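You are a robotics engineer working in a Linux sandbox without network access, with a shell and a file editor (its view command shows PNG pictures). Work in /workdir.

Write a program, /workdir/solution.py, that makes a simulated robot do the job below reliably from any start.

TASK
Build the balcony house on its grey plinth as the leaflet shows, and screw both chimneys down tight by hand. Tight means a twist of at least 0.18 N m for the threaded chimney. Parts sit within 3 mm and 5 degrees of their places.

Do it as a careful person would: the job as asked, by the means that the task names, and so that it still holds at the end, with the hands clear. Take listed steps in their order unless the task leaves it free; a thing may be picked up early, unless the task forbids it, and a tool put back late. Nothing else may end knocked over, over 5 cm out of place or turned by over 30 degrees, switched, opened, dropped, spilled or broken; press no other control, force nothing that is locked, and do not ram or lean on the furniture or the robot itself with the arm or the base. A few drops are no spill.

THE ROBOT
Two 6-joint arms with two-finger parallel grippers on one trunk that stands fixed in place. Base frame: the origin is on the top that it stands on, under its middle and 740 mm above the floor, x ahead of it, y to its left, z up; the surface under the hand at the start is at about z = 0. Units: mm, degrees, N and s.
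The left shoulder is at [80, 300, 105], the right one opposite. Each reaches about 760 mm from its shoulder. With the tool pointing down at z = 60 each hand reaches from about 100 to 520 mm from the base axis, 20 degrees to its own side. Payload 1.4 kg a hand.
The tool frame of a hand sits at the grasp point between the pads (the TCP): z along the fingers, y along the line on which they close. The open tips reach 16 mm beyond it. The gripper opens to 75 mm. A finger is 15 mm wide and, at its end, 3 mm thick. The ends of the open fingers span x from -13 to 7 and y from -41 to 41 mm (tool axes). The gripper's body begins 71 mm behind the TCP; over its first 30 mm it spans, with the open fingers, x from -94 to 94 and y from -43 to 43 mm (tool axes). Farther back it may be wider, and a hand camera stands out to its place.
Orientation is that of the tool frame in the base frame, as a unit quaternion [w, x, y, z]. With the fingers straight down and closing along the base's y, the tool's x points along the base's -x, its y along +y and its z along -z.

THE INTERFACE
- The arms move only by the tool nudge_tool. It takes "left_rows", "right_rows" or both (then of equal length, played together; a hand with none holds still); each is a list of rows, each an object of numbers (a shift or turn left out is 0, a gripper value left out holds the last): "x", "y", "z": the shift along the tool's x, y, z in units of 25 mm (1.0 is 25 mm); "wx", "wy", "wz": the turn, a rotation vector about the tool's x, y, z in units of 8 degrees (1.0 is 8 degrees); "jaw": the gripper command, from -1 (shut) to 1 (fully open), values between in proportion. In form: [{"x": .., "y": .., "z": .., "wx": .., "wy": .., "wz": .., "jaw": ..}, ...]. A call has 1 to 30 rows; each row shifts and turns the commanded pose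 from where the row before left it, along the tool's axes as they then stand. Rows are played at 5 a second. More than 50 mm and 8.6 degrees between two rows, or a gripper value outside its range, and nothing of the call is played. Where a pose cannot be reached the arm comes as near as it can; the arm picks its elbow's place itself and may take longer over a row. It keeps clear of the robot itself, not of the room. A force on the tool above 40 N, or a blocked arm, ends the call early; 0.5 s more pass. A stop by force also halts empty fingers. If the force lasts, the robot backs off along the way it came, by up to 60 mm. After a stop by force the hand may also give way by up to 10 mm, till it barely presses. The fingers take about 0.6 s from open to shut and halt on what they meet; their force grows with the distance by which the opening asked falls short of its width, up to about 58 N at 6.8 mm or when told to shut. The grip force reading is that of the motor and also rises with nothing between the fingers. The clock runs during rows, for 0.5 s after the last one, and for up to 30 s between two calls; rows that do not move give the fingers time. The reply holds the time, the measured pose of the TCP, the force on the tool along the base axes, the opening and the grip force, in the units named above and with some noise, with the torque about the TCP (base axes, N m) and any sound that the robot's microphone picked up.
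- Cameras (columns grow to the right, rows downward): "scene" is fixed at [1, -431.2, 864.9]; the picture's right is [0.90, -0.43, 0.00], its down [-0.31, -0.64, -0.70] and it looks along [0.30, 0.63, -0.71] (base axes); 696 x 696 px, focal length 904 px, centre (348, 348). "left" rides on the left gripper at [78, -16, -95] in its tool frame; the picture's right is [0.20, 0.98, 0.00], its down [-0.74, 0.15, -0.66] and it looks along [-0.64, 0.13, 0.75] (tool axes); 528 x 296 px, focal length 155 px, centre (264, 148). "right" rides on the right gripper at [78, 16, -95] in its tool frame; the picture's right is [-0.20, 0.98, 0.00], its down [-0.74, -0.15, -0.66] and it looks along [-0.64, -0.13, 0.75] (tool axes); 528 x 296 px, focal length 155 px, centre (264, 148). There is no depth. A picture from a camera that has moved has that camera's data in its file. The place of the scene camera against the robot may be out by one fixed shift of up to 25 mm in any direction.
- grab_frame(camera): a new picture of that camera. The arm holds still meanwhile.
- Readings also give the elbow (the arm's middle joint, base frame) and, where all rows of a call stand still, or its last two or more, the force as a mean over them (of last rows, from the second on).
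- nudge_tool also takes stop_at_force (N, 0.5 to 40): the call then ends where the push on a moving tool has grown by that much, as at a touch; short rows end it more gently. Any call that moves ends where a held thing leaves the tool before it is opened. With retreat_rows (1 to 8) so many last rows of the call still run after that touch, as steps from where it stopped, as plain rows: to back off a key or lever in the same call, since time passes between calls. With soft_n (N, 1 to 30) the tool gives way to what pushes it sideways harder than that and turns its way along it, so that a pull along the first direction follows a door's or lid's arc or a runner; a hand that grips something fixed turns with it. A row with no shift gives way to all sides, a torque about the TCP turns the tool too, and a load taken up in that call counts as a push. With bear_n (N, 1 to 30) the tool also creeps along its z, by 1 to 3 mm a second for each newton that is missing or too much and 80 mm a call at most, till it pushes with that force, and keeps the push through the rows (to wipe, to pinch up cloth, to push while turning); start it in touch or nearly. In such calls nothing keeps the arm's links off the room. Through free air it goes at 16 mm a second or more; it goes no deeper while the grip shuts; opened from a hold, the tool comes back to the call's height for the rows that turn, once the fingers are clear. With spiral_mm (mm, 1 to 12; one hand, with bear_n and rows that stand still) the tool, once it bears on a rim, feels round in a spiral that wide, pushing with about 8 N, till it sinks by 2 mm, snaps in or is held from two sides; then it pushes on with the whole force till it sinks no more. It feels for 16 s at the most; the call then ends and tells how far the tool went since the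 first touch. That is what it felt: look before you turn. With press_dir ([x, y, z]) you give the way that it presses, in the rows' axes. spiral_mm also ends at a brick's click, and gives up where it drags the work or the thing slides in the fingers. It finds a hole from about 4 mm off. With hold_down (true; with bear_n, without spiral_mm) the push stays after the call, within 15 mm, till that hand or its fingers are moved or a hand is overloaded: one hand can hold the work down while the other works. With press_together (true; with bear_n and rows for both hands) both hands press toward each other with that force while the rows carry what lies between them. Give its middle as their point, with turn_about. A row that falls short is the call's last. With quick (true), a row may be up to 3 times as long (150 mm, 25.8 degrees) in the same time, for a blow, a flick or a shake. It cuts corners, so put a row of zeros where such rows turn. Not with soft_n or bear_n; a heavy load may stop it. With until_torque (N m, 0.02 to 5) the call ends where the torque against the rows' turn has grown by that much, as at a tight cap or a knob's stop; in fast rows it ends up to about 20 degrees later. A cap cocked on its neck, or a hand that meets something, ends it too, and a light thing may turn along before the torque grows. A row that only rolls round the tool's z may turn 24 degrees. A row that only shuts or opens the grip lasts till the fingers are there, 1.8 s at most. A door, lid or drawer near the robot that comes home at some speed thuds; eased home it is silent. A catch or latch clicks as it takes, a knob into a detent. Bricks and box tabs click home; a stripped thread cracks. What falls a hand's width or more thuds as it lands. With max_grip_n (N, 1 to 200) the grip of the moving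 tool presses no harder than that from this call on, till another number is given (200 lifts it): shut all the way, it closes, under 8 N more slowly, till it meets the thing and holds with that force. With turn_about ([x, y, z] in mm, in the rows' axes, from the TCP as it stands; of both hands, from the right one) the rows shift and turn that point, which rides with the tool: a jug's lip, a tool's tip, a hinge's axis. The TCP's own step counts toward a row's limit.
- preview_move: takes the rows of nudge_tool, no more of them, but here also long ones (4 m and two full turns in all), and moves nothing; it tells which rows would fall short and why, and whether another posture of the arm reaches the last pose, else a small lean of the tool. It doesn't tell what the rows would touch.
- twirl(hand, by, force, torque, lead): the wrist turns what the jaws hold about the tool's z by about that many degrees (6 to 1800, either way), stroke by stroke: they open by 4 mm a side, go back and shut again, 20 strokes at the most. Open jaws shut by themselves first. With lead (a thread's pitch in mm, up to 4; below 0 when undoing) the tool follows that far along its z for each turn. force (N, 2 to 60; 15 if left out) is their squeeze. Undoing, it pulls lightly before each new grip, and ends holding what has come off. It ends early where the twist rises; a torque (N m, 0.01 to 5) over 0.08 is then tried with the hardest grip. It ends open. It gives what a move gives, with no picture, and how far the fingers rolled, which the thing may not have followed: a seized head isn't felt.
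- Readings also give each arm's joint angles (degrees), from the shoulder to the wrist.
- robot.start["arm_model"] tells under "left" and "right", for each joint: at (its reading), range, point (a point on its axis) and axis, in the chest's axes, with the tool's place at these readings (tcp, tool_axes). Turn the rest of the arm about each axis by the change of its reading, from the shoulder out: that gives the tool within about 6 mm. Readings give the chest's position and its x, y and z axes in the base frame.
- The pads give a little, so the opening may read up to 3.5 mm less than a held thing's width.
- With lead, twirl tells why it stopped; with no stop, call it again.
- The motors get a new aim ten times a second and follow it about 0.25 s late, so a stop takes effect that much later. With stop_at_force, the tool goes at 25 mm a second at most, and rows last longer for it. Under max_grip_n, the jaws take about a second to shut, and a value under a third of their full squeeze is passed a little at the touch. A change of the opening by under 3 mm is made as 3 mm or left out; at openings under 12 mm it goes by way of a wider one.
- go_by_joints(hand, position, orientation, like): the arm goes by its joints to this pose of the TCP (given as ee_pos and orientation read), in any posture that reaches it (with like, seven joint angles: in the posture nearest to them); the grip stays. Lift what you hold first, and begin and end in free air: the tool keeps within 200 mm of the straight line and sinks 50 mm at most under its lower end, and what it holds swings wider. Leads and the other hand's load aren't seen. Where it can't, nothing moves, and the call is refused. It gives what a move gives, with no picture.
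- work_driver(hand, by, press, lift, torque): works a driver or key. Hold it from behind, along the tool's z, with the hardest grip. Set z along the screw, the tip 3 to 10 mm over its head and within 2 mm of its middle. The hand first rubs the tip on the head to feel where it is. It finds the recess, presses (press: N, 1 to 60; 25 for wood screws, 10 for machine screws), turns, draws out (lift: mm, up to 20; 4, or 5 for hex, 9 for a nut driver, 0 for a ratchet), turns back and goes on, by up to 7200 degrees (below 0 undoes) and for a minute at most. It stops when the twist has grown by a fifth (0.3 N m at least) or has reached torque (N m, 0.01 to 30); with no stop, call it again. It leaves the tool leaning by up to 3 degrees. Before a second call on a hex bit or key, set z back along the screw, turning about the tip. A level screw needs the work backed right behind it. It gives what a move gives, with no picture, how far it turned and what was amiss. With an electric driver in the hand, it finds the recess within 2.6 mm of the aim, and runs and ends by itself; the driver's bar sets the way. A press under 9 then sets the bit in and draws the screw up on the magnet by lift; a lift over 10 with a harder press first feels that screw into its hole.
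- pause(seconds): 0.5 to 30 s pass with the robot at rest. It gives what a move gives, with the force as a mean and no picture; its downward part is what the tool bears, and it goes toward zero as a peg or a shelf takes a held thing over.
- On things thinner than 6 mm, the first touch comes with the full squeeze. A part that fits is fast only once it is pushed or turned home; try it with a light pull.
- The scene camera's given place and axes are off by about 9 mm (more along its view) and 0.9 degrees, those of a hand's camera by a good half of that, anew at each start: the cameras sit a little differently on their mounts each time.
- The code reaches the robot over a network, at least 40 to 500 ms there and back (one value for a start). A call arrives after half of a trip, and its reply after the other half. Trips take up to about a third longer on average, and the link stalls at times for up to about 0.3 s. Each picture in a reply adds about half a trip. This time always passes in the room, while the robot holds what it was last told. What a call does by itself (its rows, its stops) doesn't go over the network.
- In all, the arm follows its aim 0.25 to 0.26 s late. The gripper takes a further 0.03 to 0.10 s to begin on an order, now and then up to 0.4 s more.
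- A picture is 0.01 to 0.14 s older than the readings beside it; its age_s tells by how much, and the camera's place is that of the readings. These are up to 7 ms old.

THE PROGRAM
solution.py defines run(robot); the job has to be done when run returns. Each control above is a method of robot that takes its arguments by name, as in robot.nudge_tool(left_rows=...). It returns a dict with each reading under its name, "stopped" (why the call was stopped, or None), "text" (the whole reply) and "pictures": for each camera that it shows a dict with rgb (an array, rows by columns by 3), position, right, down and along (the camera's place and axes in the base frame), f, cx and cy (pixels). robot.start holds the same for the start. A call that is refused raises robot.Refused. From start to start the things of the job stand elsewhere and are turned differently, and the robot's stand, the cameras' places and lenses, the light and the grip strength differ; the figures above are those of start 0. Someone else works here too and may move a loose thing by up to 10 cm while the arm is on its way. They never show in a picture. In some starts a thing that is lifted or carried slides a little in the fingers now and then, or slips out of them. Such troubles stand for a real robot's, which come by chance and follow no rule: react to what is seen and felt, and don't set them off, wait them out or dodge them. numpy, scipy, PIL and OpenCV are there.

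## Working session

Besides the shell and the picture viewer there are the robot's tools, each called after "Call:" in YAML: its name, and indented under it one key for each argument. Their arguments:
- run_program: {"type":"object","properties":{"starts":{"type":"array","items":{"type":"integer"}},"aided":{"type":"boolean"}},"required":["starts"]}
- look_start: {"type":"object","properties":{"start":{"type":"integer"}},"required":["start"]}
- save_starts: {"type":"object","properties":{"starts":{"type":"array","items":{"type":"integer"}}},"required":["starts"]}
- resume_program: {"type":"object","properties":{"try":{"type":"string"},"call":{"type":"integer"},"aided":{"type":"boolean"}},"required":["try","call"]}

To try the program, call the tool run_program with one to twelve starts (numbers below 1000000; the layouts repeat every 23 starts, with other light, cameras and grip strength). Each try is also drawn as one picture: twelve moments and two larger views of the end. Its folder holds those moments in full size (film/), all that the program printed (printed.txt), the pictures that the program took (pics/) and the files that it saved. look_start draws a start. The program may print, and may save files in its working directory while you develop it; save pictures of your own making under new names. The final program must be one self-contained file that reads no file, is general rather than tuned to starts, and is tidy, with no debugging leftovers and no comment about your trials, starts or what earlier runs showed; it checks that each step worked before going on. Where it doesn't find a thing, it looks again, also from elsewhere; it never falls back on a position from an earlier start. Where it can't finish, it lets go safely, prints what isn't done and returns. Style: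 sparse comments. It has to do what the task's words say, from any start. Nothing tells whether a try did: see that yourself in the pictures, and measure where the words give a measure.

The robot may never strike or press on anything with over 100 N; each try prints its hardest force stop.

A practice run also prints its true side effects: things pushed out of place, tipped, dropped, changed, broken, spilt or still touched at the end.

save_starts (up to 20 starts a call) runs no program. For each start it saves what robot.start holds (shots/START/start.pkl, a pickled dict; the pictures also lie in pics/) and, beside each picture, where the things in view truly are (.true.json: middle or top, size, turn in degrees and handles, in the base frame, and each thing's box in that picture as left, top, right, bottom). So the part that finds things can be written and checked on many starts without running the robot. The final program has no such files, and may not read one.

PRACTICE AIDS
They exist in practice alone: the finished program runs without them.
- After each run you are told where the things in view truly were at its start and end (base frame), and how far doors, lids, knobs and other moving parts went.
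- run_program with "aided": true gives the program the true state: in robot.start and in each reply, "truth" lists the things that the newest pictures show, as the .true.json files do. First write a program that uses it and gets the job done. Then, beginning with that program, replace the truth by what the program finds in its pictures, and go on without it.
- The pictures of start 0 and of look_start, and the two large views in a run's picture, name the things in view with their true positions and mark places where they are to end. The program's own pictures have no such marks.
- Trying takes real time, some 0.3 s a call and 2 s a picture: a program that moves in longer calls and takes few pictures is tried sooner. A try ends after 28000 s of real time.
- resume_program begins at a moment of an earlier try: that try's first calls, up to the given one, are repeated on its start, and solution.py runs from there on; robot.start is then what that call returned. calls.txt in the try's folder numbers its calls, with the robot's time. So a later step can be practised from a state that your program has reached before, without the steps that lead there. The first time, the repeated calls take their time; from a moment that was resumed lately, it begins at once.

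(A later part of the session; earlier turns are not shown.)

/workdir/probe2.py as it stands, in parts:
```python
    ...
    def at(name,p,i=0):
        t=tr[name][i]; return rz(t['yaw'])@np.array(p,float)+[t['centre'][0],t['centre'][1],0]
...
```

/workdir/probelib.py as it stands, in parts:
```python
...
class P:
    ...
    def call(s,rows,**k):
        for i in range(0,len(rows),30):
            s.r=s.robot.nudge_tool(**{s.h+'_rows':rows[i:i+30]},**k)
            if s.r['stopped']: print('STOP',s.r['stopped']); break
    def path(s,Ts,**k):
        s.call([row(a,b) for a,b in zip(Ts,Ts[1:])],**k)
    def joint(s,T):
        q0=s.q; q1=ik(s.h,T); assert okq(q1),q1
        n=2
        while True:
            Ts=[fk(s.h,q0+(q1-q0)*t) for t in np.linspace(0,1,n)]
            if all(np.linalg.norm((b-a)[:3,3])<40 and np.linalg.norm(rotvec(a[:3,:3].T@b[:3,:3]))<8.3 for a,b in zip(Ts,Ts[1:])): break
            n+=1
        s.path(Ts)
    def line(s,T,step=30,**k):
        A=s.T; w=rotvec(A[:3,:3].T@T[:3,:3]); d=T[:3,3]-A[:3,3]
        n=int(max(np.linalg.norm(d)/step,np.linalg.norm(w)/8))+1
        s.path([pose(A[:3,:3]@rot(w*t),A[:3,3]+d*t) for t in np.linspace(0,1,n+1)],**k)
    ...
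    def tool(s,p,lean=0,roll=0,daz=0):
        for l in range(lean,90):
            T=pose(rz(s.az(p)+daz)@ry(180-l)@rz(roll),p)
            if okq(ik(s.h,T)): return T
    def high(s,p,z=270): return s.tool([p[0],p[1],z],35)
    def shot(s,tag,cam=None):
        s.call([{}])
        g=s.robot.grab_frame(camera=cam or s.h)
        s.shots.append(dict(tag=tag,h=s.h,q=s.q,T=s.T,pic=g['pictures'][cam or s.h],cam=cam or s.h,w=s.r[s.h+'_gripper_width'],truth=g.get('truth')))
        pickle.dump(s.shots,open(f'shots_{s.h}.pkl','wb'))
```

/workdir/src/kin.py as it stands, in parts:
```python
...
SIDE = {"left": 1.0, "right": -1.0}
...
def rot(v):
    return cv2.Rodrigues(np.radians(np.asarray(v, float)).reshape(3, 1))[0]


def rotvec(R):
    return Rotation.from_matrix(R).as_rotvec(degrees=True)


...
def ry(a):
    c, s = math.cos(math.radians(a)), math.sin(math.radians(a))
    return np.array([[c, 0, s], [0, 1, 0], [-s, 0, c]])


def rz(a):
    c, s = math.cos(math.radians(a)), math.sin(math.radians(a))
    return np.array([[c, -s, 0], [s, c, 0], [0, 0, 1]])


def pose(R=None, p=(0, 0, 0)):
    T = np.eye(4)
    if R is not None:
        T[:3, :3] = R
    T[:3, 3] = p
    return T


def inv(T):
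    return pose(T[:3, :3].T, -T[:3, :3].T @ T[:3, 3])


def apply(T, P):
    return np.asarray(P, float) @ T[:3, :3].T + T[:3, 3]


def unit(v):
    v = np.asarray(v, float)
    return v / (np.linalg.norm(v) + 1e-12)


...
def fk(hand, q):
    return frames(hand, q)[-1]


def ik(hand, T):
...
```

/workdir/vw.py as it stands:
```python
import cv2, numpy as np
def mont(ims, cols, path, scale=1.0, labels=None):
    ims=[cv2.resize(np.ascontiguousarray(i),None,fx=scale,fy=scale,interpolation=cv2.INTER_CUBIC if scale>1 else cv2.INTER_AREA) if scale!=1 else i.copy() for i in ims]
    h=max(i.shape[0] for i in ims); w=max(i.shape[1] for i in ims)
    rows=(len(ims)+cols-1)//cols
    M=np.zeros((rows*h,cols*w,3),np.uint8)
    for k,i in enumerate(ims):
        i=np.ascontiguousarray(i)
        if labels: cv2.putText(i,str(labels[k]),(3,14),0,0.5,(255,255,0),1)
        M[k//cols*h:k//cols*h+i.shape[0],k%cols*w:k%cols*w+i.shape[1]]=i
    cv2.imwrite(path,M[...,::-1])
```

View /workdir/v/a.png

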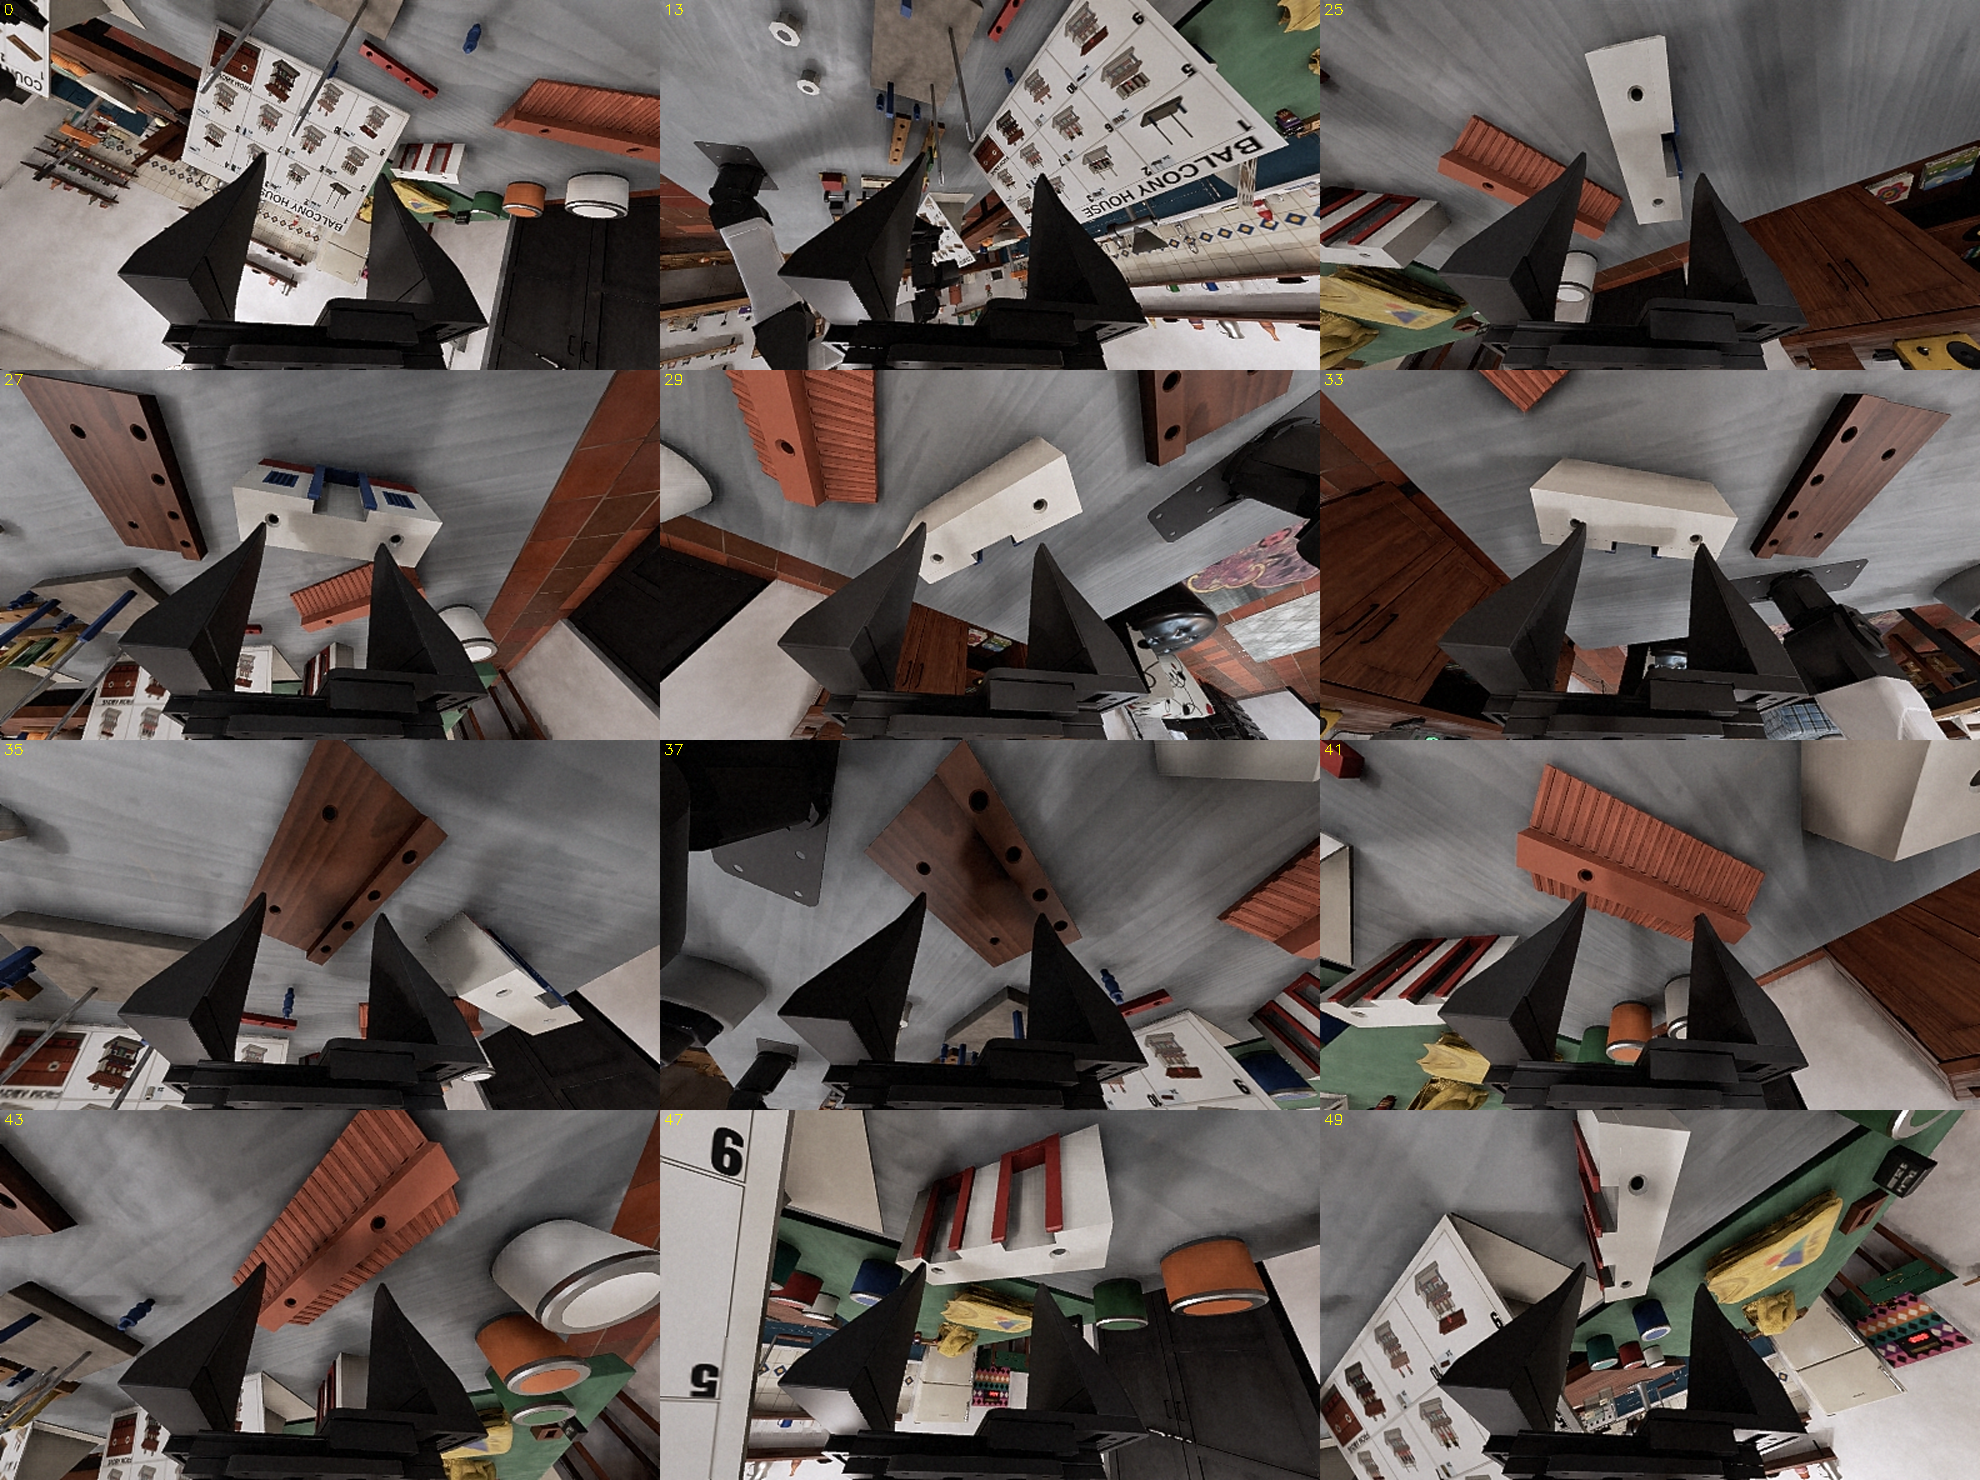

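View /workdir/v/b.png

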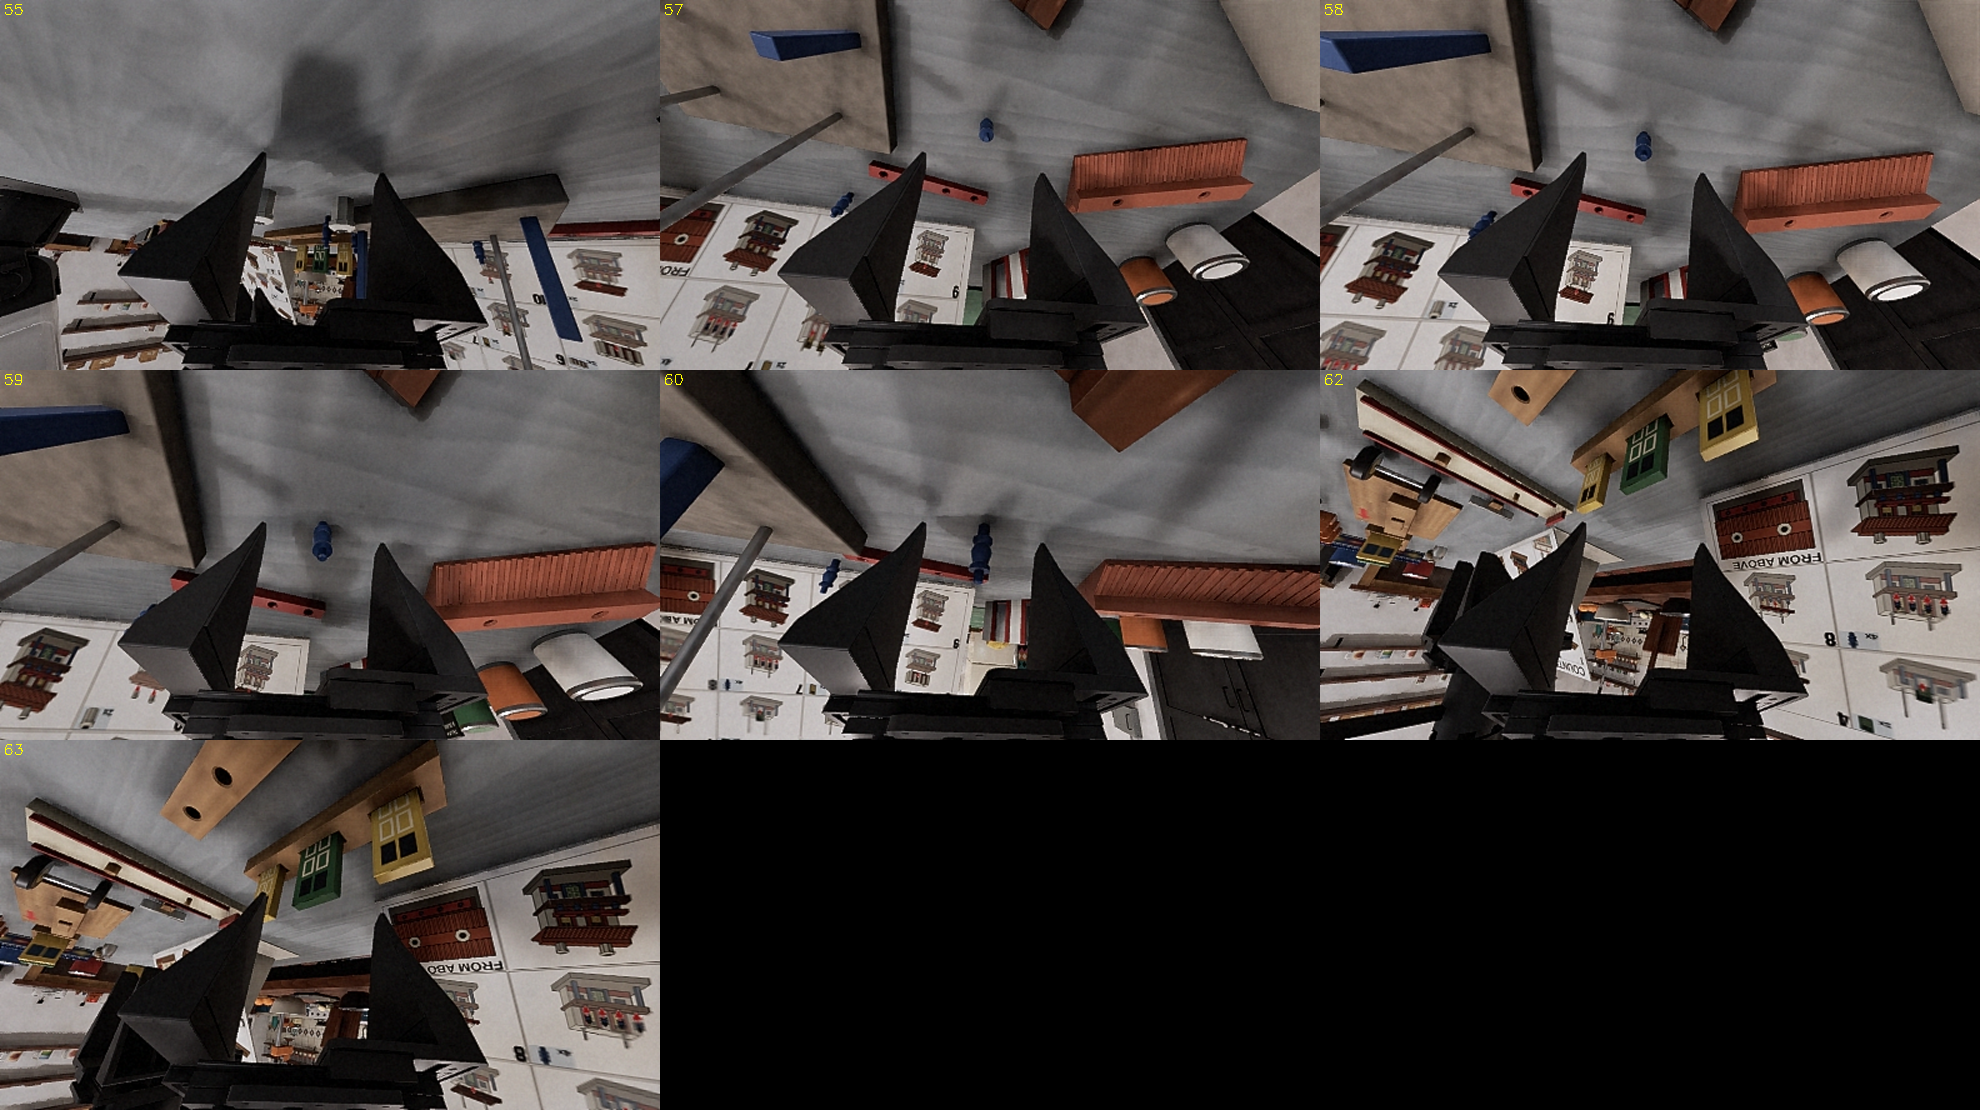

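```bash
cd /workdir; cat > sfm.py <<'EOF'
import sys,pickle,time; sys.path.insert(0,'/workdir/src')
from kin import *
from scipy.optimize import least_squares
from scipy.sparse import lil_matrix
np.set_printoptions(precision=2,suppress=True,linewidth=200)
def camT(p):
    R=np.array([p['right'],p['down'],p['along']]).T; u,_,v=np.linalg.svd(R)
    return pose(u@v,p['position'])
def tracks(S):
    G=np.array([cv2.cvtColor(s['pic']['rgb'],cv2.COLOR_RGB2GRAY) for s in S])
    m=(np.percentile(G,80,axis=0)<75).astype(np.uint8); m[:110]=0
    m[195:,85:215]=1; m[235:,120:400]=1
    m=cv2.dilate(m,np.ones((9,9)))
    sift=cv2.SIFT_create(contrastThreshold=0.02,enable_precise_upscale=True)
    F=[]
    for g in G:
        k,d=sift.detectAndCompute(g,(1-m)*255); d=np.sqrt(d/d.sum(1,keepdims=True))
        F.append((np.array([x.pt for x in k])+0.5,d))
    C=[camT(s['pic']) for s in S]; f=S[0]['pic']['f']; K=np.array([[f,0,264],[0,f,148],[0,0,1]])
    par={}
    def find(a):
        while par.setdefault(a,a)!=a: a=par[a]
        return a
    for i in range(len(S)):
        for j in range(i):
            if C[i][:3,2]@C[j][:3,2]<0.3: continue
            D=F[i][1]@F[j][1].T; b=D.argmax(1); srt=np.sort(D,1)
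            ok=(np.sqrt(2-2*srt[:,-1].clip(0,1))<0.75*np.sqrt(2-2*srt[:,-2]))&(D.argmax(0)[b]==np.arange(len(b)))
            a=np.nonzero(ok)[0]; b=b[a]
            if len(a)<20: continue
            E,inl=cv2.findEssentialMat(F[i][0][a],F[j][0][b],K,cv2.USAC_ACCURATE,0.999,0.8)
            if inl is None or inl.sum()<18: continue
            for x,y in zip(a[inl.ravel()>0],b[inl.ravel()>0]): par[find((i,x))]=find((j,y))
    T={}
    for a in list(par): T.setdefault(find(a),[]).append(a)
    obs=[];P=[]
    for t in T.values():
        if len(t)<3 or len({i for i,_ in t})<len(t): continue
        A=np.zeros((3,3));b=np.zeros(3);ds=[]
        for i,k in t:
            d=unit(C[i][:3,:3]@np.r_[(F[i][0][k]-[264,148])/f,1]); M=np.eye(3)-np.outer(d,d); A+=M;b+=M@C[i][:3,3];ds.append(d)
        p=np.linalg.solve(A+1e-9*np.eye(3),b)
        z=[apply(inv(C[i]),p)[2] for i,_ in t]
        if min(z)<60 or max(z)>3000: p=C[t[0][0]][:3,3]+ds[0]*(min(1500,C[t[0][0]][2,3]/-ds[0][2]) if ds[0][2]<0 else 1500)
        e=[np.linalg.norm((lambda c:c[:2]/max(c[2],1)*f+[264,148])(apply(inv(C[i]),p))-F[i][0][k]) for i,k in t]
        if max(e)>40: continue
        for i,k in t: obs.append((i,len(P),*F[i][0][k]))
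        P.append(p)
    return C,np.array(P),np.array(obs),f
def ba(C0,P,obs,f,sp=5,sr=2,C=None,its=25):
    n=len(C0); C=[c.copy() for c in (C or C0)]; ci=obs[:,0].astype(int); pi=obs[:,1].astype(int); P=P.copy()
    intr=np.array([f,264,148,0.0])
    for it in range(its):
        R=np.array([c[:3,:3] for c in C])[ci]; t=np.array([c[:3,3] for c in C])[ci]
        d=P[pi]-t; c=np.einsum('nji,nj->ni',R,d); c[:,2]=np.maximum(c[:,2],5)
        x=c[:,:2]/c[:,2:]; r2=(x**2).sum(1,keepdims=True)
        e=intr[0]*x*(1+intr[3]*r2)+intr[1:3]-obs[:,2:]
        s=max(0.4,8*0.7**it); w=1/(1+(e**2).sum(1)/s**2)/0.3**2
        Jc=np.zeros((len(c),2,3)); Jc[:,0,0]=Jc[:,1,1]=intr[0]/c[:,2]; Jc[:,:,2]=-intr[0]*x/c[:,2:]
        Jp=np.einsum('nai,nji->naj',Jc,R)
        Jx=np.concatenate([-Jp,np.cross(Jp,d[:,None,:])*math.pi/180],2)
        Ji=np.zeros((len(c),2,4)); Ji[:,:,0]=x; Ji[:,0,1]=Ji[:,1,2]=1; Ji[:,:,3]=intr[0]*x*r2
        N=6*n+4; H=np.zeros((N,N)); g=np.zeros(N); W=np.zeros((len(P),N,3)); V=np.zeros((len(P),3,3)); gp=np.zeros((len(P),3))
        J=np.concatenate([Jx,Ji],2); idx=np.c_[ci[:,None]*6+np.arange(6),np.tile(6*n+np.arange(4),(len(c),1))]
        np.add.at(H,(idx[:,:,None],idx[:,None,:]),np.einsum('nai,naj,n->nij',J,J,w)); np.add.at(g,idx,np.einsum('nai,na,n->ni',J,e,w))
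        np.add.at(W,(pi[:,None],idx),np.einsum('nai,naj,n->nij',J,Jp,w)); np.add.at(V,pi,np.einsum('nai,naj,n->nij',Jp,Jp,w)); np.add.at(gp,pi,np.einsum('nai,na,n->ni',Jp,e,w))
        for i in range(n):
            r=np.r_[C[i][:3,3]-C0[i][:3,3],rotvec(C[i][:3,:3]@C0[i][:3,:3].T)]; k=np.r_[[1/sp**2]*3,[1/sr**2]*3]
            H[6*i:6*i+6,6*i:6*i+6]+=np.diag(k); g[6*i:6*i+6]+=k*r
        if it<10: H[-4:,-4:]+=np.eye(4)*1e14
        Vi=np.linalg.inv(V+np.eye(3)*1e-5); WV=W@Vi
        Hs=H-np.tensordot(WV,W,([0,2],[0,2])); gs=g-np.einsum('pni,pi->n',WV,gp)
        dx=-np.linalg.solve(Hs,gs); P-=np.einsum('pij,pj->pi',Vi,gp+np.einsum('pni,n->pi',W,dx))
        for i in range(n): C[i]=pose(rot(dx[6*i+3:6*i+6])@C[i][:3,:3],C[i][:3,3]+dx[6*i:6*i+3])
        intr+=dx[-4:]
    print('median',np.median(np.linalg.norm(e,axis=1)),'intr',intr,intr[3])
    return C,P,Hs
if __name__=='__main__':
    S=[s for s in pickle.load(open(sys.argv[1],'rb')) if s['cam']!='scene']
    C0,P,obs,f=tracks(S); print(len(P),len(obs),np.bincount(obs[:,0].astype(int)))
    C,P,H=ba(C0,P,obs,f)
    pickle.dump((C0,C,P,obs,H),open(sys.argv[1]+'.sfm','wb'))
    for s,a,b in zip(S,C0,C):
        A=rz(-SIDE[s['h']]*s['q'][0])
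        print(s['q'],A.T@(b[:3,3]-a[:3,3]),A.T@rotvec(b[:3,:3]@a[:3,:3].T))
EOF
time python3 sfm.py runs/004_start2/shots_left.pkl
```

```text
984 4902 [144 275 121 177  70 260 228 281 166 128 100 174 274 154 263 173 184 256 106 255 252 182 171 220   0   0   0   0   0   0   0   0   0   0   0   0   0   0   0   0   0   0   0   0   0   0   0   0  50
  54   0   0  20  20  20   0  21  21  21  18  28  15]
median 0.2044348974040872 intr [154.78 263.88 147.97  -0.  ] -0.00015723350380910213
[ 10.9 -19.4  97.3  59.5  81.3  15.9] [ 1.21  0.78 -1.64] [-1.09  1.24  0.91]
[ 32.9  10.6  57.5  83.9  93.  -27.7] [-0.77 -0.46  2.01] [0.44 0.64 1.16]
[ 14.1 -12.7  87.1  73.8  81.3  35.3] [-1.24  0.54 -1.23] [-0.64  1.28  0.65]
[ 44.6  -1.4  68.5  84.8 110.7  37.5] [-3.37  1.91 -2.16] [0.64 0.46 0.95]
[ 22.    4.   67.1  83.9 107.3  77.5] [-3.01  1.32 -0.65] [-0.56  0.25  0.38]
[ 44.9   3.1  69.7  73.9 112.7  15.9] [-1.49  2.11 -0.12] [0.55 0.52 0.95]
[ 42.7  -6.1  75.6  84.3 106.1   9.3] [-2.85  1.47 -1.53] [0.8  0.52 0.78]
[ 36.5   2.9  65.   79.8 101.8  15.4] [-2.35  0.08 -0.03] [0.35 0.68 0.7 ]
[ 27.2 -22.5  91.9  72.9 103.8  61.3] [-1.96  2.05 -4.25] [-0.58  0.48  0.56]
[ 48.8 -14.2  87.3  65.7  94.6 -47.7] [-1.22 -0.48 -0.6 ] [0.85 0.8  1.15]
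[ 44.4  -9.4  83.6  66.5  82.  -56.9] [-0.89 -3.97 -0.55] [0.93 0.98 1.02]
[ 18.4 -21.5  92.5  66.2  81.2  39.3] [-1.1   0.47 -3.02] [-0.8   1.21  0.47]
[ 34.3  13.1  55.   83.8 108.6   8.8] [-0.89  1.43  2.28] [0.27 0.38 1.08]
[ 20.4   3.6  65.4  84.   82.1 -54.2] [ 0.29 -2.45  1.24] [0.1  0.82 0.92]
[29.4 15.6 48.  85.  81.   2.5] [-1.15 -1.14  2.18] [0.36 1.27 1.03]
[28.7 14.2 55.5 85.4 84.7 23.7] [-1.52 -1.71  0.69] [0.28 1.17 0.64]
[ 34.2 -20.6  92.5  69.2  89.7 -22. ] [-0.98  0.98 -2.14] [0.18 0.82 1.02]
[ 21.3   9.   56.4  84.8  78.7 -26.5] [-1.27 -2.96  1.86] [0.13 1.03 0.9 ]
[26.8 16.1 53.4 85.4 95.9 48. ] [-1.03 -0.    1.21] [-0.07  0.82  1.  ]
[ 37.    6.5  67.4  74.1  91.  -22.6] [-0.6  -0.18  1.52] [0.62 0.93 1.21]
[18.  -1.8 70.2 79.4 83.2 -4.5] [-0.93 -0.55  0.65] [-0.18  1.06  0.75]
[36.5 -7.  80.  76.6 90.  28.2] [-2.71  1.   -2.48] [0.36 1.02 0.93]
[ 28.9   4.8  65.   76.7 113.3  18.3] [-1.29  0.77  1.77] [-0.26  0.2   0.6 ]
[16.6  2.6 75.2 74.3 71.6  8.7] [ 0.02 -2.38  0.88] [-0.09  1.5   0.72]
[-45.7   9.7  90.4  79.   90.2   0.1] [0. 0. 0.] [0. 0. 0.]
[-45.5  10.9  97.4  71.7  90.2   0. ] [0. 0. 0.] [0. 0. 0.]
[-37.3   5.1  95.5  79.1  90.1 -62. ] [0. 0. 0.] [0. 0. 0.]
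[-37.    4.4 105.6  70.2  90.1 -62.1] [0. 0. 0.] [0. 0. 0.]
[-53.1   4.7  95.4  79.4  89.8  61.5] [0. 0. 0.] [0. 0. 0.]
[-53.6   4.7 104.2  70.7  89.8  61.6] [0. 0. 0.] [0. 0. 0.]
[ -36.5   -0.7  101.4   79.2   90.  -100.1] [0. 0. 0.] [0. 0. 0.]
[ -36.2   -1.4  111.6   70.3   90.  -101. ] [0. 0. 0.] [0. 0. 0.]
[-54.4  -2.1 102.5  78.8  89.8 100.3] [0. 0. 0.] [0. 0. 0.]
[-54.4  -2.1 111.2  70.1  89.8 101. ] [0. 0. 0.] [0. 0. 0.]
[  0.4 -17.4 127.1  70.8  90.2   0.3] [0. 0. 0.] [0. 0. 0.]
[ -0.6 -16.  133.1  62.5  90.2   0. ] [0. 0. 0.] [0. 0. 0.]
[ 12.7 -22.3 129.2  71.9  89.9 -55.7] [0. 0. 0.] [0. 0. 0.]
[ 13.  -21.3 138.5  63.2  89.9 -56.4] [0. 0. 0.] [0. 0. 0.]
[-13.6 -23.1 130.6  72.3  90.2  56.3] [0. 0. 0.] [0. 0. 0.]
[-14.6 -20.9 137.3  62.8  90.1  56.4] [0. 0. 0.] [0. 0. 0.]
[-30.   40.8  53.3  84.2  89.7   0. ] [0. 0. 0.] [0. 0. 0.]
[-29.7  41.2  61.7  77.3  89.8   0. ] [0. 0. 0.] [0. 0. 0.]
[-23.7  34.2  64.6  81.8  90.1 -63.7] [0. 0. 0.] [0. 0. 0.]
[-23.8  33.6  74.4  71.9  90.1 -64.6] [0. 0. 0.] [0. 0. 0.]
[-34.7  33.3  65.   81.2  90.1  63.9] [0. 0. 0.] [0. 0. 0.]
[-35.3  33.5  73.5  72.6  90.   64.3] [0. 0. 0.] [0. 0. 0.]
[-10.6  53.4  25.7  63.4  90.1  -0.2] [0. 0. 0.] [0. 0. 0.]
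[-10.6  54.5  31.9  62.   90.2  -0.2] [0. 0. 0.] [0. 0. 0.]
[ -6.7  50.6  32.   65.2  91.8 -56.1] [ 6.54 -6.25 -1.28] [-1.6   1.11  1.03]
[ -6.4  52.4  33.6  64.9  92.1 -56.1] [ 6.88 -6.39  0.4 ] [-1.48  0.96  1.  ]
[-14.7  51.3  32.6  64.8  88.5  55.5] [0. 0. 0.] [0. 0. 0.]
[-15.   53.5  32.3  65.4  88.2  56.4] [0. 0. 0.] [0. 0. 0.]
[ 54.4   8.  104.3  67.6  90.6  -0.3] [0.03 0.1  0.25] [0.15 0.29 0.12]
[ 54.   10.6 109.4  60.   90.    0. ] [-0.23 -0.12 -0.58] [-0.01 -0.2  -0.03]
[ 54.   12.2 114.1  53.9  90.    0.1] [0.2  0.02 0.33] [-0.13 -0.08 -0.09]
[ 54.2 -14.  142.3  23.7  90.3   0.3] [0. 0. 0.] [0. 0. 0.]
[ 0.9 19.8 87.1 72.6 89.4  0.1] [0.44 0.34 0.36] [ 0.23  0.56 -0.33]
[ 1.1 20.9 92.7 66.3 90.   0.2] [-0.71 -0.31 -0.75] [ 0.1  -0.23  0.13]
[ 1.1 22.2 98.3 59.4 90.   0.2] [ 0.27 -0.04  0.39] [-0.3  -0.35  0.2 ]
[  1.1  -1.5 131.   22.1  90.2  -0.1] [ 7.48 -2.67 -0.31] [-1.16  1.16  0.73]
[47.7 54.  27.2 67.4 90.  -0.2] [ 2.8  -0.02  2.84] [1.02 1.3  1.1 ]
[47.6 57.5 27.  69.1 89.9 -0.2] [0.25 1.05 2.45] [1.15 1.05 0.45]
real	0m5.467s
user	0m9.315s
sys	0m0.235s
```

```bash
cd /workdir; cat > fiterr.py <<'EOF'
from sfm import *
S=[s for s in pickle.load(open('runs/004_start2/shots_left.pkl','rb')) if s['cam']!='scene']
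C0,C,P,obs,H=pickle.load(open('runs/004_start2/shots_left.pkl.sfm','rb'))
n=24
Xs=[inv(s['T'])@c for s,c in zip(S,C0)]
X0=pose(Rotation.from_matrix([x[:3,:3] for x in Xs]).mean().as_matrix(),np.mean([x[:3,3] for x in Xs],0))
print(X0[:3,3],rotvec(X0[:3,:3]),np.std([x[:3,3] for x in Xs],0),np.std([rotvec(x[:3,:3]) for x in Xs],0))
Q=[ik('left',c@inv(X0)) for c in C0]
print(np.std([q-s['q'] for q,s in zip(Q,S)],0))
def model(x,i,dq=0):
    return pose(rot(x[12:15]),x[15:18])@fk('left',Q[i]+x[:6]+dq)@X0@pose(rot(x[6:9]),x[9:12])
def res(x):
    r=[]
    for i in range(n):
        M=model(x,i); p=C[i][:3,3]; p=p+(p-[300,200,300])*x[18]/100
        r.append(np.r_[(p-M[:3,3])/0.4,rotvec(C[i][:3,:3]@M[:3,:3].T)/0.1])
    return np.r_[np.ravel(r),x[:6]/3,x[6:9]/1,x[9:12]/5,x[12:15]/5,x[15:18]/20,x[18]/3]
o=least_squares(res,np.zeros(19)); print(o.x)
for i in range(n):
    r=o.fun[6*i:6*i+6]*([0.4]*3+[0.1]*3); x=o.x
    Ci=C[i].copy(); Ci[:3,3]+=(Ci[:3,3]-[300,200,300])*x[18]/100
    qt=ik('left',inv(pose(rot(x[12:15]),x[15:18]))@Ci@inv(X0@pose(rot(x[6:9]),x[9:12])))
    print(r,qt-Q[i]-x[:6],np.sign(Q[i]-Q[i-1]))
EOF
python3 fiterr.py
```

```text
[ 77.08 -15.72 -94.17] [-34.33 -27.93  74.71] [0.17 0.17 0.19] [0.06 0.06 0.05]
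[0.04 0.05 0.07 0.04 0.06 0.04]
[-0.46  0.41 -0.06  2.49  0.41  1.47  0.39  0.51 -0.05  2.24 -0.79  5.15 -0.68 -2.31 -1.47  8.62  0.03 -4.43 -1.23]
[ 0.35  0.69  0.03 -0.09  0.03  0.28] [-0.31 -0.02  0.03 -0.01 -0.08  0.04] [-1. -1.  1. -1. -1.  1.]
[ 0.41  0.67 -0.29 -0.17  0.04  0.11] [-0.23 -0.06  0.11 -0.12 -0.19 -0.03] [ 1.  1. -1.  1.  1. -1.]
[-0.29  0.15  0.52  0.05  0.03 -0.01] [ 0.    0.04 -0.18  0.19  0.03 -0.03] [-1. -1.  1. -1. -1.  1.]
[ 0.24 -0.18  0.04  0.   -0.1   0.09] [ 0.02  0.02 -0.05 -0.01  0.11  0.07] [ 1.  1. -1.  1.  1.  1.]
[-0.32  0.19 -0.17 -0.04  0.04 -0.31] [-0.07 -0.03  0.11 -0.16 -0.2  -0.34] [-1.  1. -1. -1. -1.  1.]
[ 0.53  0.36 -0.13  0.02  0.06  0.06] [-0.15  0.04  0.01 -0.01 -0.07 -0.07] [ 1. -1.  1. -1.  1. -1.]
[-0.32 -0.31 -0.04 -0.06 -0.08 -0.21] [ 0.17 -0.06  0.04 -0.09 -0.01 -0.03] [-1. -1.  1.  1. -1. -1.]
[-0.63 -0.27  0.03  0.04 -0.03 -0.22] [ 0.19 -0.04  0.03  0.    0.02 -0.05] [-1.  1. -1. -1. -1.  1.]
[ 0.11 -0.79  0.36  0.01  0.01 -0.03] [ 0.21  0.16 -0.19  0.08  0.1   0.15] [-1. -1.  1. -1.  1.  1.]
[ 0.02  0.77 -0.01  0.07  0.    0.13] [-0.13 -0.05  0.05  0.06  0.04 -0.03] [ 1.  1. -1. -1. -1. -1.]
[-1.09 -0.94 -0.45  0.14 -0.12 -0.  ] [ 0.43 -0.1   0.26 -0.18  0.4   0.23] [-1.  1. -1.  1. -1. -1.]
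[-0.26 -0.12  0.01  0.03 -0.03 -0.02] [ 0.08 -0.04  0.    0.01  0.07  0.02] [-1. -1.  1. -1. -1.  1.]
[ 0.58  0.34  0.31 -0.12  0.05  0.11] [-0.19  0.11 -0.22  0.08 -0.15 -0.01] [ 1.  1. -1.  1.  1. -1.]
[ 0.68 -0.67 -0.01 -0.07  0.11 -0.12] [ 0.05  0.24 -0.29  0.13 -0.13 -0.02] [-1. -1.  1.  1. -1. -1.]
[ 0.65  0.65  0.1   0.14 -0.03  0.19] [-0.15  0.12 -0.2   0.13  0.14 -0.03] [ 1.  1. -1.  1. -1.  1.]
[-0.29 -0.4  -0.5   0.06 -0.02 -0.18] [ 0.14 -0.03  0.15 -0.12  0.03 -0.06] [-1. -1.  1.  1.  1.  1.]
[ 0.03  0.3   0.05 -0.1   0.    0.05] [-0.15 -0.04 -0.   -0.01 -0.12 -0.03] [ 1. -1.  1. -1.  1. -1.]
[-0.57 -0.75 -0.19 -0.   -0.05 -0.04] [ 0.19 -0.15  0.23 -0.15  0.08  0.13] [-1.  1. -1.  1. -1. -1.]
[ 0.65 -0.    0.18  0.06  0.03  0.19] [-0.05  0.18 -0.31  0.2   0.1   0.11] [ 1.  1. -1.  1.  1.  1.]
[ 0.36  1.06 -0.25  0.06  0.04  0.19] [-0.22 -0.05  0.13 -0.01  0.01 -0.05] [ 1. -1.  1. -1. -1. -1.]
[ 0.03 -0.11  0.31  0.05 -0.04 -0.12] [ 0.08  0.06 -0.15  0.08  0.03 -0.07] [-1. -1.  1.  1. -1.  1.]
[-0.08  0.68 -0.03  0.01 -0.09  0.11] [-0.11 -0.16  0.11 -0.02  0.06 -0.03] [ 1. -1.  1. -1.  1.  1.]
[-0.64 -0.76  0.47 -0.18  0.07 -0.26] [ 0.14  0.02 -0.14  0.08 -0.23  0.  ] [-1.  1. -1.  1.  1. -1.]
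[-0.16 -0.58 -0.36  0.08 -0.01  0.04] [ 0.14 -0.04  0.12 -0.1   0.15  0.13] [-1. -1.  1. -1. -1. -1.]
```

```bash
cd /workdir
cat > probe3.py <<'EOF'
def run(robot):
    a=P(robot,'left'); tr={}
    for t in robot.start['truth']: tr.setdefault(t['name'],[]).append(t)
    def at(name,p,i=0):
        t=tr[name][i]; return rz(t['yaw'])@np.array(p,float)+[t['centre'][0],t['centre'][1],0]
    def go(T,tag,cam=None):
        a.joint(T); a.shot(tag,cam)
    a.line(a.tool(a.T[:3,3]+[0,0,40])); a.joint(a.high(a.T[:3,3]))
    b=P(robot,'right'); b.line(b.tool(b.T[:3,3]+[0,0,40])); b.joint(b.high(b.T[:3,3])); b.joint(b.high([200,-550]))
    rng=np.random.default_rng(1)
    c=at('house plinth',[0,0,0])
    n=0
    while n<14:
        p=np.array([rng.uniform(250,400),rng.uniform(60,380),rng.uniform(255,330)])
        T=a.tool(p,int(rng.uniform(25,45)),rng.uniform(-70,70),rng.uniform(-45,45))
        if T is None or T[2,2]>-0.6: continue
        go(T,'cal'); n+=1
    sc=np.array(robot.start['pictures']['scene']['position'])
    for ax in [1,0]:
        best=None
        for k in range(20000):
            q=rng.uniform([0,-30,30,-85,5,-115],[70,40,130,85,175,115]); T=fk('left',q)
            if T[2,3]<300 or T[2,3]>380 or not 200<T[0,3]<400 or not 0<T[1,3]<200 or abs(T[2,2])>0.9 or T[2,2]>0: continue
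            s=abs(T[:3,ax]@unit(sc-T[:3,3]))
            if best is None or s>best[0]: best=(s,T)
        print(best[0]); go(best[1],'grip','scene')
        a.call([dict(jaw=-1)]); a.shot('grip','scene'); a.shot('shut'); a.call([dict(jaw=0)]); a.shot('half'); a.call([dict(jaw=1)])
    a.joint(a.high([230,150],270))
    for p,lean,roll in [([270,170,150],0,0),([270,170,110],0,25),([260,200,110],20,0),([250,130,150],15,-30),([280,220,175],10,20)]:
        go(a.tool(np.array(p,float),lean,roll),'plinth')
    a.joint(a.high([300,280],270))
    for p,lean,roll in [([400,290,150],0,90),([390,280,110],0,70),([440,275,70],0,20),([455,255,45],0,10)]:
        go(a.tool(np.array(p,float),lean,roll),'plinth')
    a.line(a.tool(np.array([440,280,150.]))); a.joint(a.high([300,280],270)); a.joint(a.high([200,100],250))
    go(a.tool(np.array([220,70,120.])),'chim')
    cs=[np.array(t['centre']) for t in a.shots[-1]['truth'] if 'chimney' in t['name']]
    p=min(cs,key=lambda c:c[0])
    for z,lean,roll in [(50,0,0),(25,0,0),(25,0,40),(30,35,0)]:
        a.line(a.tool(np.r_[p[:2],z],lean,roll)); a.shot('chim')
    a.line(a.tool(np.r_[p[:2],140]))
    p=at('house plinth',[-50,-85,100])
    T=pose(rz(-90)@ry(180),p)
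    a.call([dict(jaw=-1)]); a.joint(T); T[2,3]=24; a.line(T); a.line(T); a.shot('push'); a.shot('push','scene')
    for k in range(8):
        T=a.T; T[0,3]+=5; a.line(T,step=2.5,stop_at_force=12)
        print(a.T[:3,3],a.r['left_force'],[(t['centre'],t['yaw']) for t in a.r['truth'] if 'plinth' in t['name']])
        if a.r['stopped']: break
    a.shot('push'); T=a.T; T[0,3]-=15; a.line(T); T[2,3]=120; a.line(T); a.shot('push','scene')
EOF
cat src/kin.py probelib.py probe3.py > solution.py
```

```text
(no output)
```

Call:
run_program:
  starts: [2]
  aided: true

```text
start 2: the program ran to its end; ended at 181 s after 141 calls; force stops 0; side effects: none; picture: runs/005_start2/film.png
truly, at the start (base frame, mm): house plinth middle [363.0, 122.0, 106.0], turned -91.0 degrees; ground storey middle [254.0, 496.0, 35.0], turned -111.0 degrees; balcony floor middle [210.0, 302.0, 9.0], turned 161.0 degrees; upper storey middle [617.0, 406.0, 36.0], turned -43.0 degrees; tiled roof middle [409.0, 497.0, 18.0], turned -71.0 degrees; house door middle [430.0, -105.0, 38.0], turned -90.0 degrees; balcony shutter middle [430.0, -47.0, 38.0], turned -90.0 degrees; balcony shutter middle [430.0, -163.0, 38.0], turned -90.0 degrees; baluster middle [510.0, 141.0, 20.0], turned 120.0 degrees; baluster middle [378.0, 294.0, 20.0], turned 1.0 degrees; baluster middle [379.0, 11.0, 20.0], turned 159.0 degrees; baluster middle [318.0, 11.0, 20.0], turned -10.0 degrees; handrail middle [467.0, 245.0, 6.0], turned -98.0 degrees; threaded chimney middle [225.0, 13.0, 15.0], turned 13.0 degrees; threaded chimney middle [216.0, 85.0, 15.0], turned -97.0 degrees; bus roof middle [380.0, -305.0, 13.0], turned 0.0 degrees
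truly, at the end (base frame, mm): house plinth middle [370.0, 121.0, 106.0], turned -93.0 degrees; ground storey middle [254.0, 496.0, 35.0], turned -111.0 degrees; balcony floor middle [210.0, 302.0, 9.0], turned 161.0 degrees; upper storey middle [617.0, 406.0, 36.0], turned -43.0 degrees; tiled roof middle [409.0, 497.0, 18.0], turned -71.0 degrees; house door middle [430.0, -105.0, 38.0], turned -90.0 degrees; balcony shutter middle [430.0, -47.0, 38.0], turned -90.0 degrees; balcony shutter middle [430.0, -163.0, 38.0], turned -90.0 degrees; baluster middle [510.0, 141.0, 20.0], turned 120.0 degrees; baluster middle [379.0, 11.0, 20.0], turned 159.0 degrees; baluster middle [318.0, 11.0, 20.0], turned -10.0 degrees; handrail middle [467.0, 245.0, 6.0], turned -98.0 degrees; threaded chimney middle [225.0, 13.0, 15.0], turned 13.0 degrees; threaded chimney middle [216.0, 85.0, 15.0], turned -97.0 degrees; bus chassis middle [215.0, -580.0, 19.0], turned -90.0 degrees; leaflet middle [639.0, 100.0, 133.0], turned -90.0 degrees
0.9991069025801204
0.9992947364227978
[280.4 176.9  19.9] [-0.7, 0.7, -0.1] [([366.0, 121.0, 106.0], -92.0)]
[285.7 176.7  19.6] [-1.0, 0.2, 0.1] [([366.0, 121.0, 106.0], -92.0)]
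[290.9 175.8  19.8] [-0.3, 1.1, 0.1] [([366.0, 121.0, 106.0], -92.0)]
[296.3 176.3  19.2] [-1.2, 0.5, -0.3] [([366.0, 121.0, 106.0], -92.0)]
[301.  174.9  19.8] [-1.4, -0.7, 0.7] [([366.0, 121.0, 106.0], -92.0)]
[301.7 175.5  19.6] [-1.8, -1.0, 0.4] [([366.0, 121.0, 106.0], -92.0)]
[302.9 175.9  19.9] [-4.1, -1.2, 2.3] [([366.0, 121.0, 106.0], -92.0)]
[308.  177.2  20.9] [-2.8, 0.0, -0.1] [([370.0, 121.0, 106.0], -93.0)]
```

```bash
cd /workdir; python3 - <<'EOF'
import pickle,sys
from vw import *
from sfm import *
S=pickle.load(open('runs/005_start2/shots_left.pkl','rb'))
print([(i,s['tag'],s['cam'][0],[t['centre'][0] for t in s['truth'] if 'plinth' in t['name']]) for i,s in enumerate(S)][13:])
seen={}
for s in S+pickle.load(open('runs/004_start2/shots_left.pkl','rb')):
    for t in s['truth']: seen[(t['name'],round(t['centre'][0]/30),round(t['centre'][1]/30))]=t
for k,t in seen.items():
    if not any(w in t['name'] for w in ['house','storey','balc','balus','tiled','handr','chimn']) and t['centre'][0]<750 and t['centre'][1]>-700: print(t['name'],t['centre'],t['size'],t['yaw'],t['tilt'],t['foot_top_z'])
ims=[]
for i in [14,18,19]:
    s=S[i]; p=s['pic']; C=camT(p); ax=0 if i==14 else 1
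    u,v=np.meshgrid(np.arange(-130,130,1/2.5),np.arange(-300,40,1/2.5))
    P=np.zeros(u.shape+(3,)); P[...,ax]=u; P[...,2]=v
    c=apply(inv(C)@s['T'],P); m=(c[...,:2]/c[...,2:]*p['f']+347.5).astype(np.float32)
    im=cv2.remap(p['rgb'],m[...,0],m[...,1],cv2.INTER_CUBIC); im=(255*(im/255)**0.55).astype(np.uint8)
    for x in range(-120,121,20):
        im[::4,int((x+130)*2.5)]=(0,255,255); cv2.putText(im,str(x),(int((x+130)*2.5)-12,845),0,0.4,(255,255,0))
    for z in range(-280,21,20):
        im[int((z+300)*2.5),::4]=(0,255,255); cv2.putText(im,str(z),(0,int((z+300)*2.5)),0,0.4,(255,255,0))
    ims.append(im)
mont(ims,3,'v/a.png')
EOF
```

```text
[(13, 'cal', 'l', [363.0]), (14, 'grip', 's', [363.0]), (15, 'grip', 's', [363.0]), (16, 'shut', 'l', [363.0]), (17, 'half', 'l', [363.0]), (18, 'grip', 's', [363.0]), (19, 'grip', 's', [363.0]), (20, 'shut', 'l', [363.0]), (21, 'half', 'l', [363.0]), (22, 'plinth', 'l', [363.0]), (23, 'plinth', 'l', [363.0]), (24, 'plinth', 'l', [363.0]), (25, 'plinth', 'l', [363.0]), (26, 'plinth', 'l', [363.0]), (27, 'plinth', 'l', [363.0]), (28, 'plinth', 'l', [363.0]), (29, 'plinth', 'l', [366.0]), (30, 'plinth', 'l', [366.0]), (31, 'chim', 'l', [366.0]), (32, 'chim', 'l', [366.0]), (33, 'chim', 'l', [366.0]), (34, 'chim', 'l', [366.0]), (35, 'chim', 'l', [366.0]), (36, 'push', 'l', [366.0]), (37, 'push', 's', [366.0]), (38, 'push', 'l', [370.0]), (39, 'push', 's', [370.0])]
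wheel set [317.0, -388.0, 20.0] [39.0, 58.0, 39.0] -90.0 0 [0.0, 39.0]
bus chassis [215.0, -580.0, 19.0] [230.0, 35.0, 38.0] -90.0 0 [0.0, 38.0]
wheel set [225.0, -388.0, 20.0] [39.0, 58.0, 39.0] -90.0 0 [0.0, 39.0]
leaflet [639.0, 100.0, 133.0] [420.0, 193.0, 265.0] -90.0 0 [0.0, 265.0]
bus roof [380.0, -305.0, 13.0] [188.0, 58.0, 26.0] 0.0 0 [0.0, 26.0]
bus bumper [407.0, -386.0, 7.0] [26.0, 56.0, 14.0] -90.0 0 [0.0, 14.0]
```

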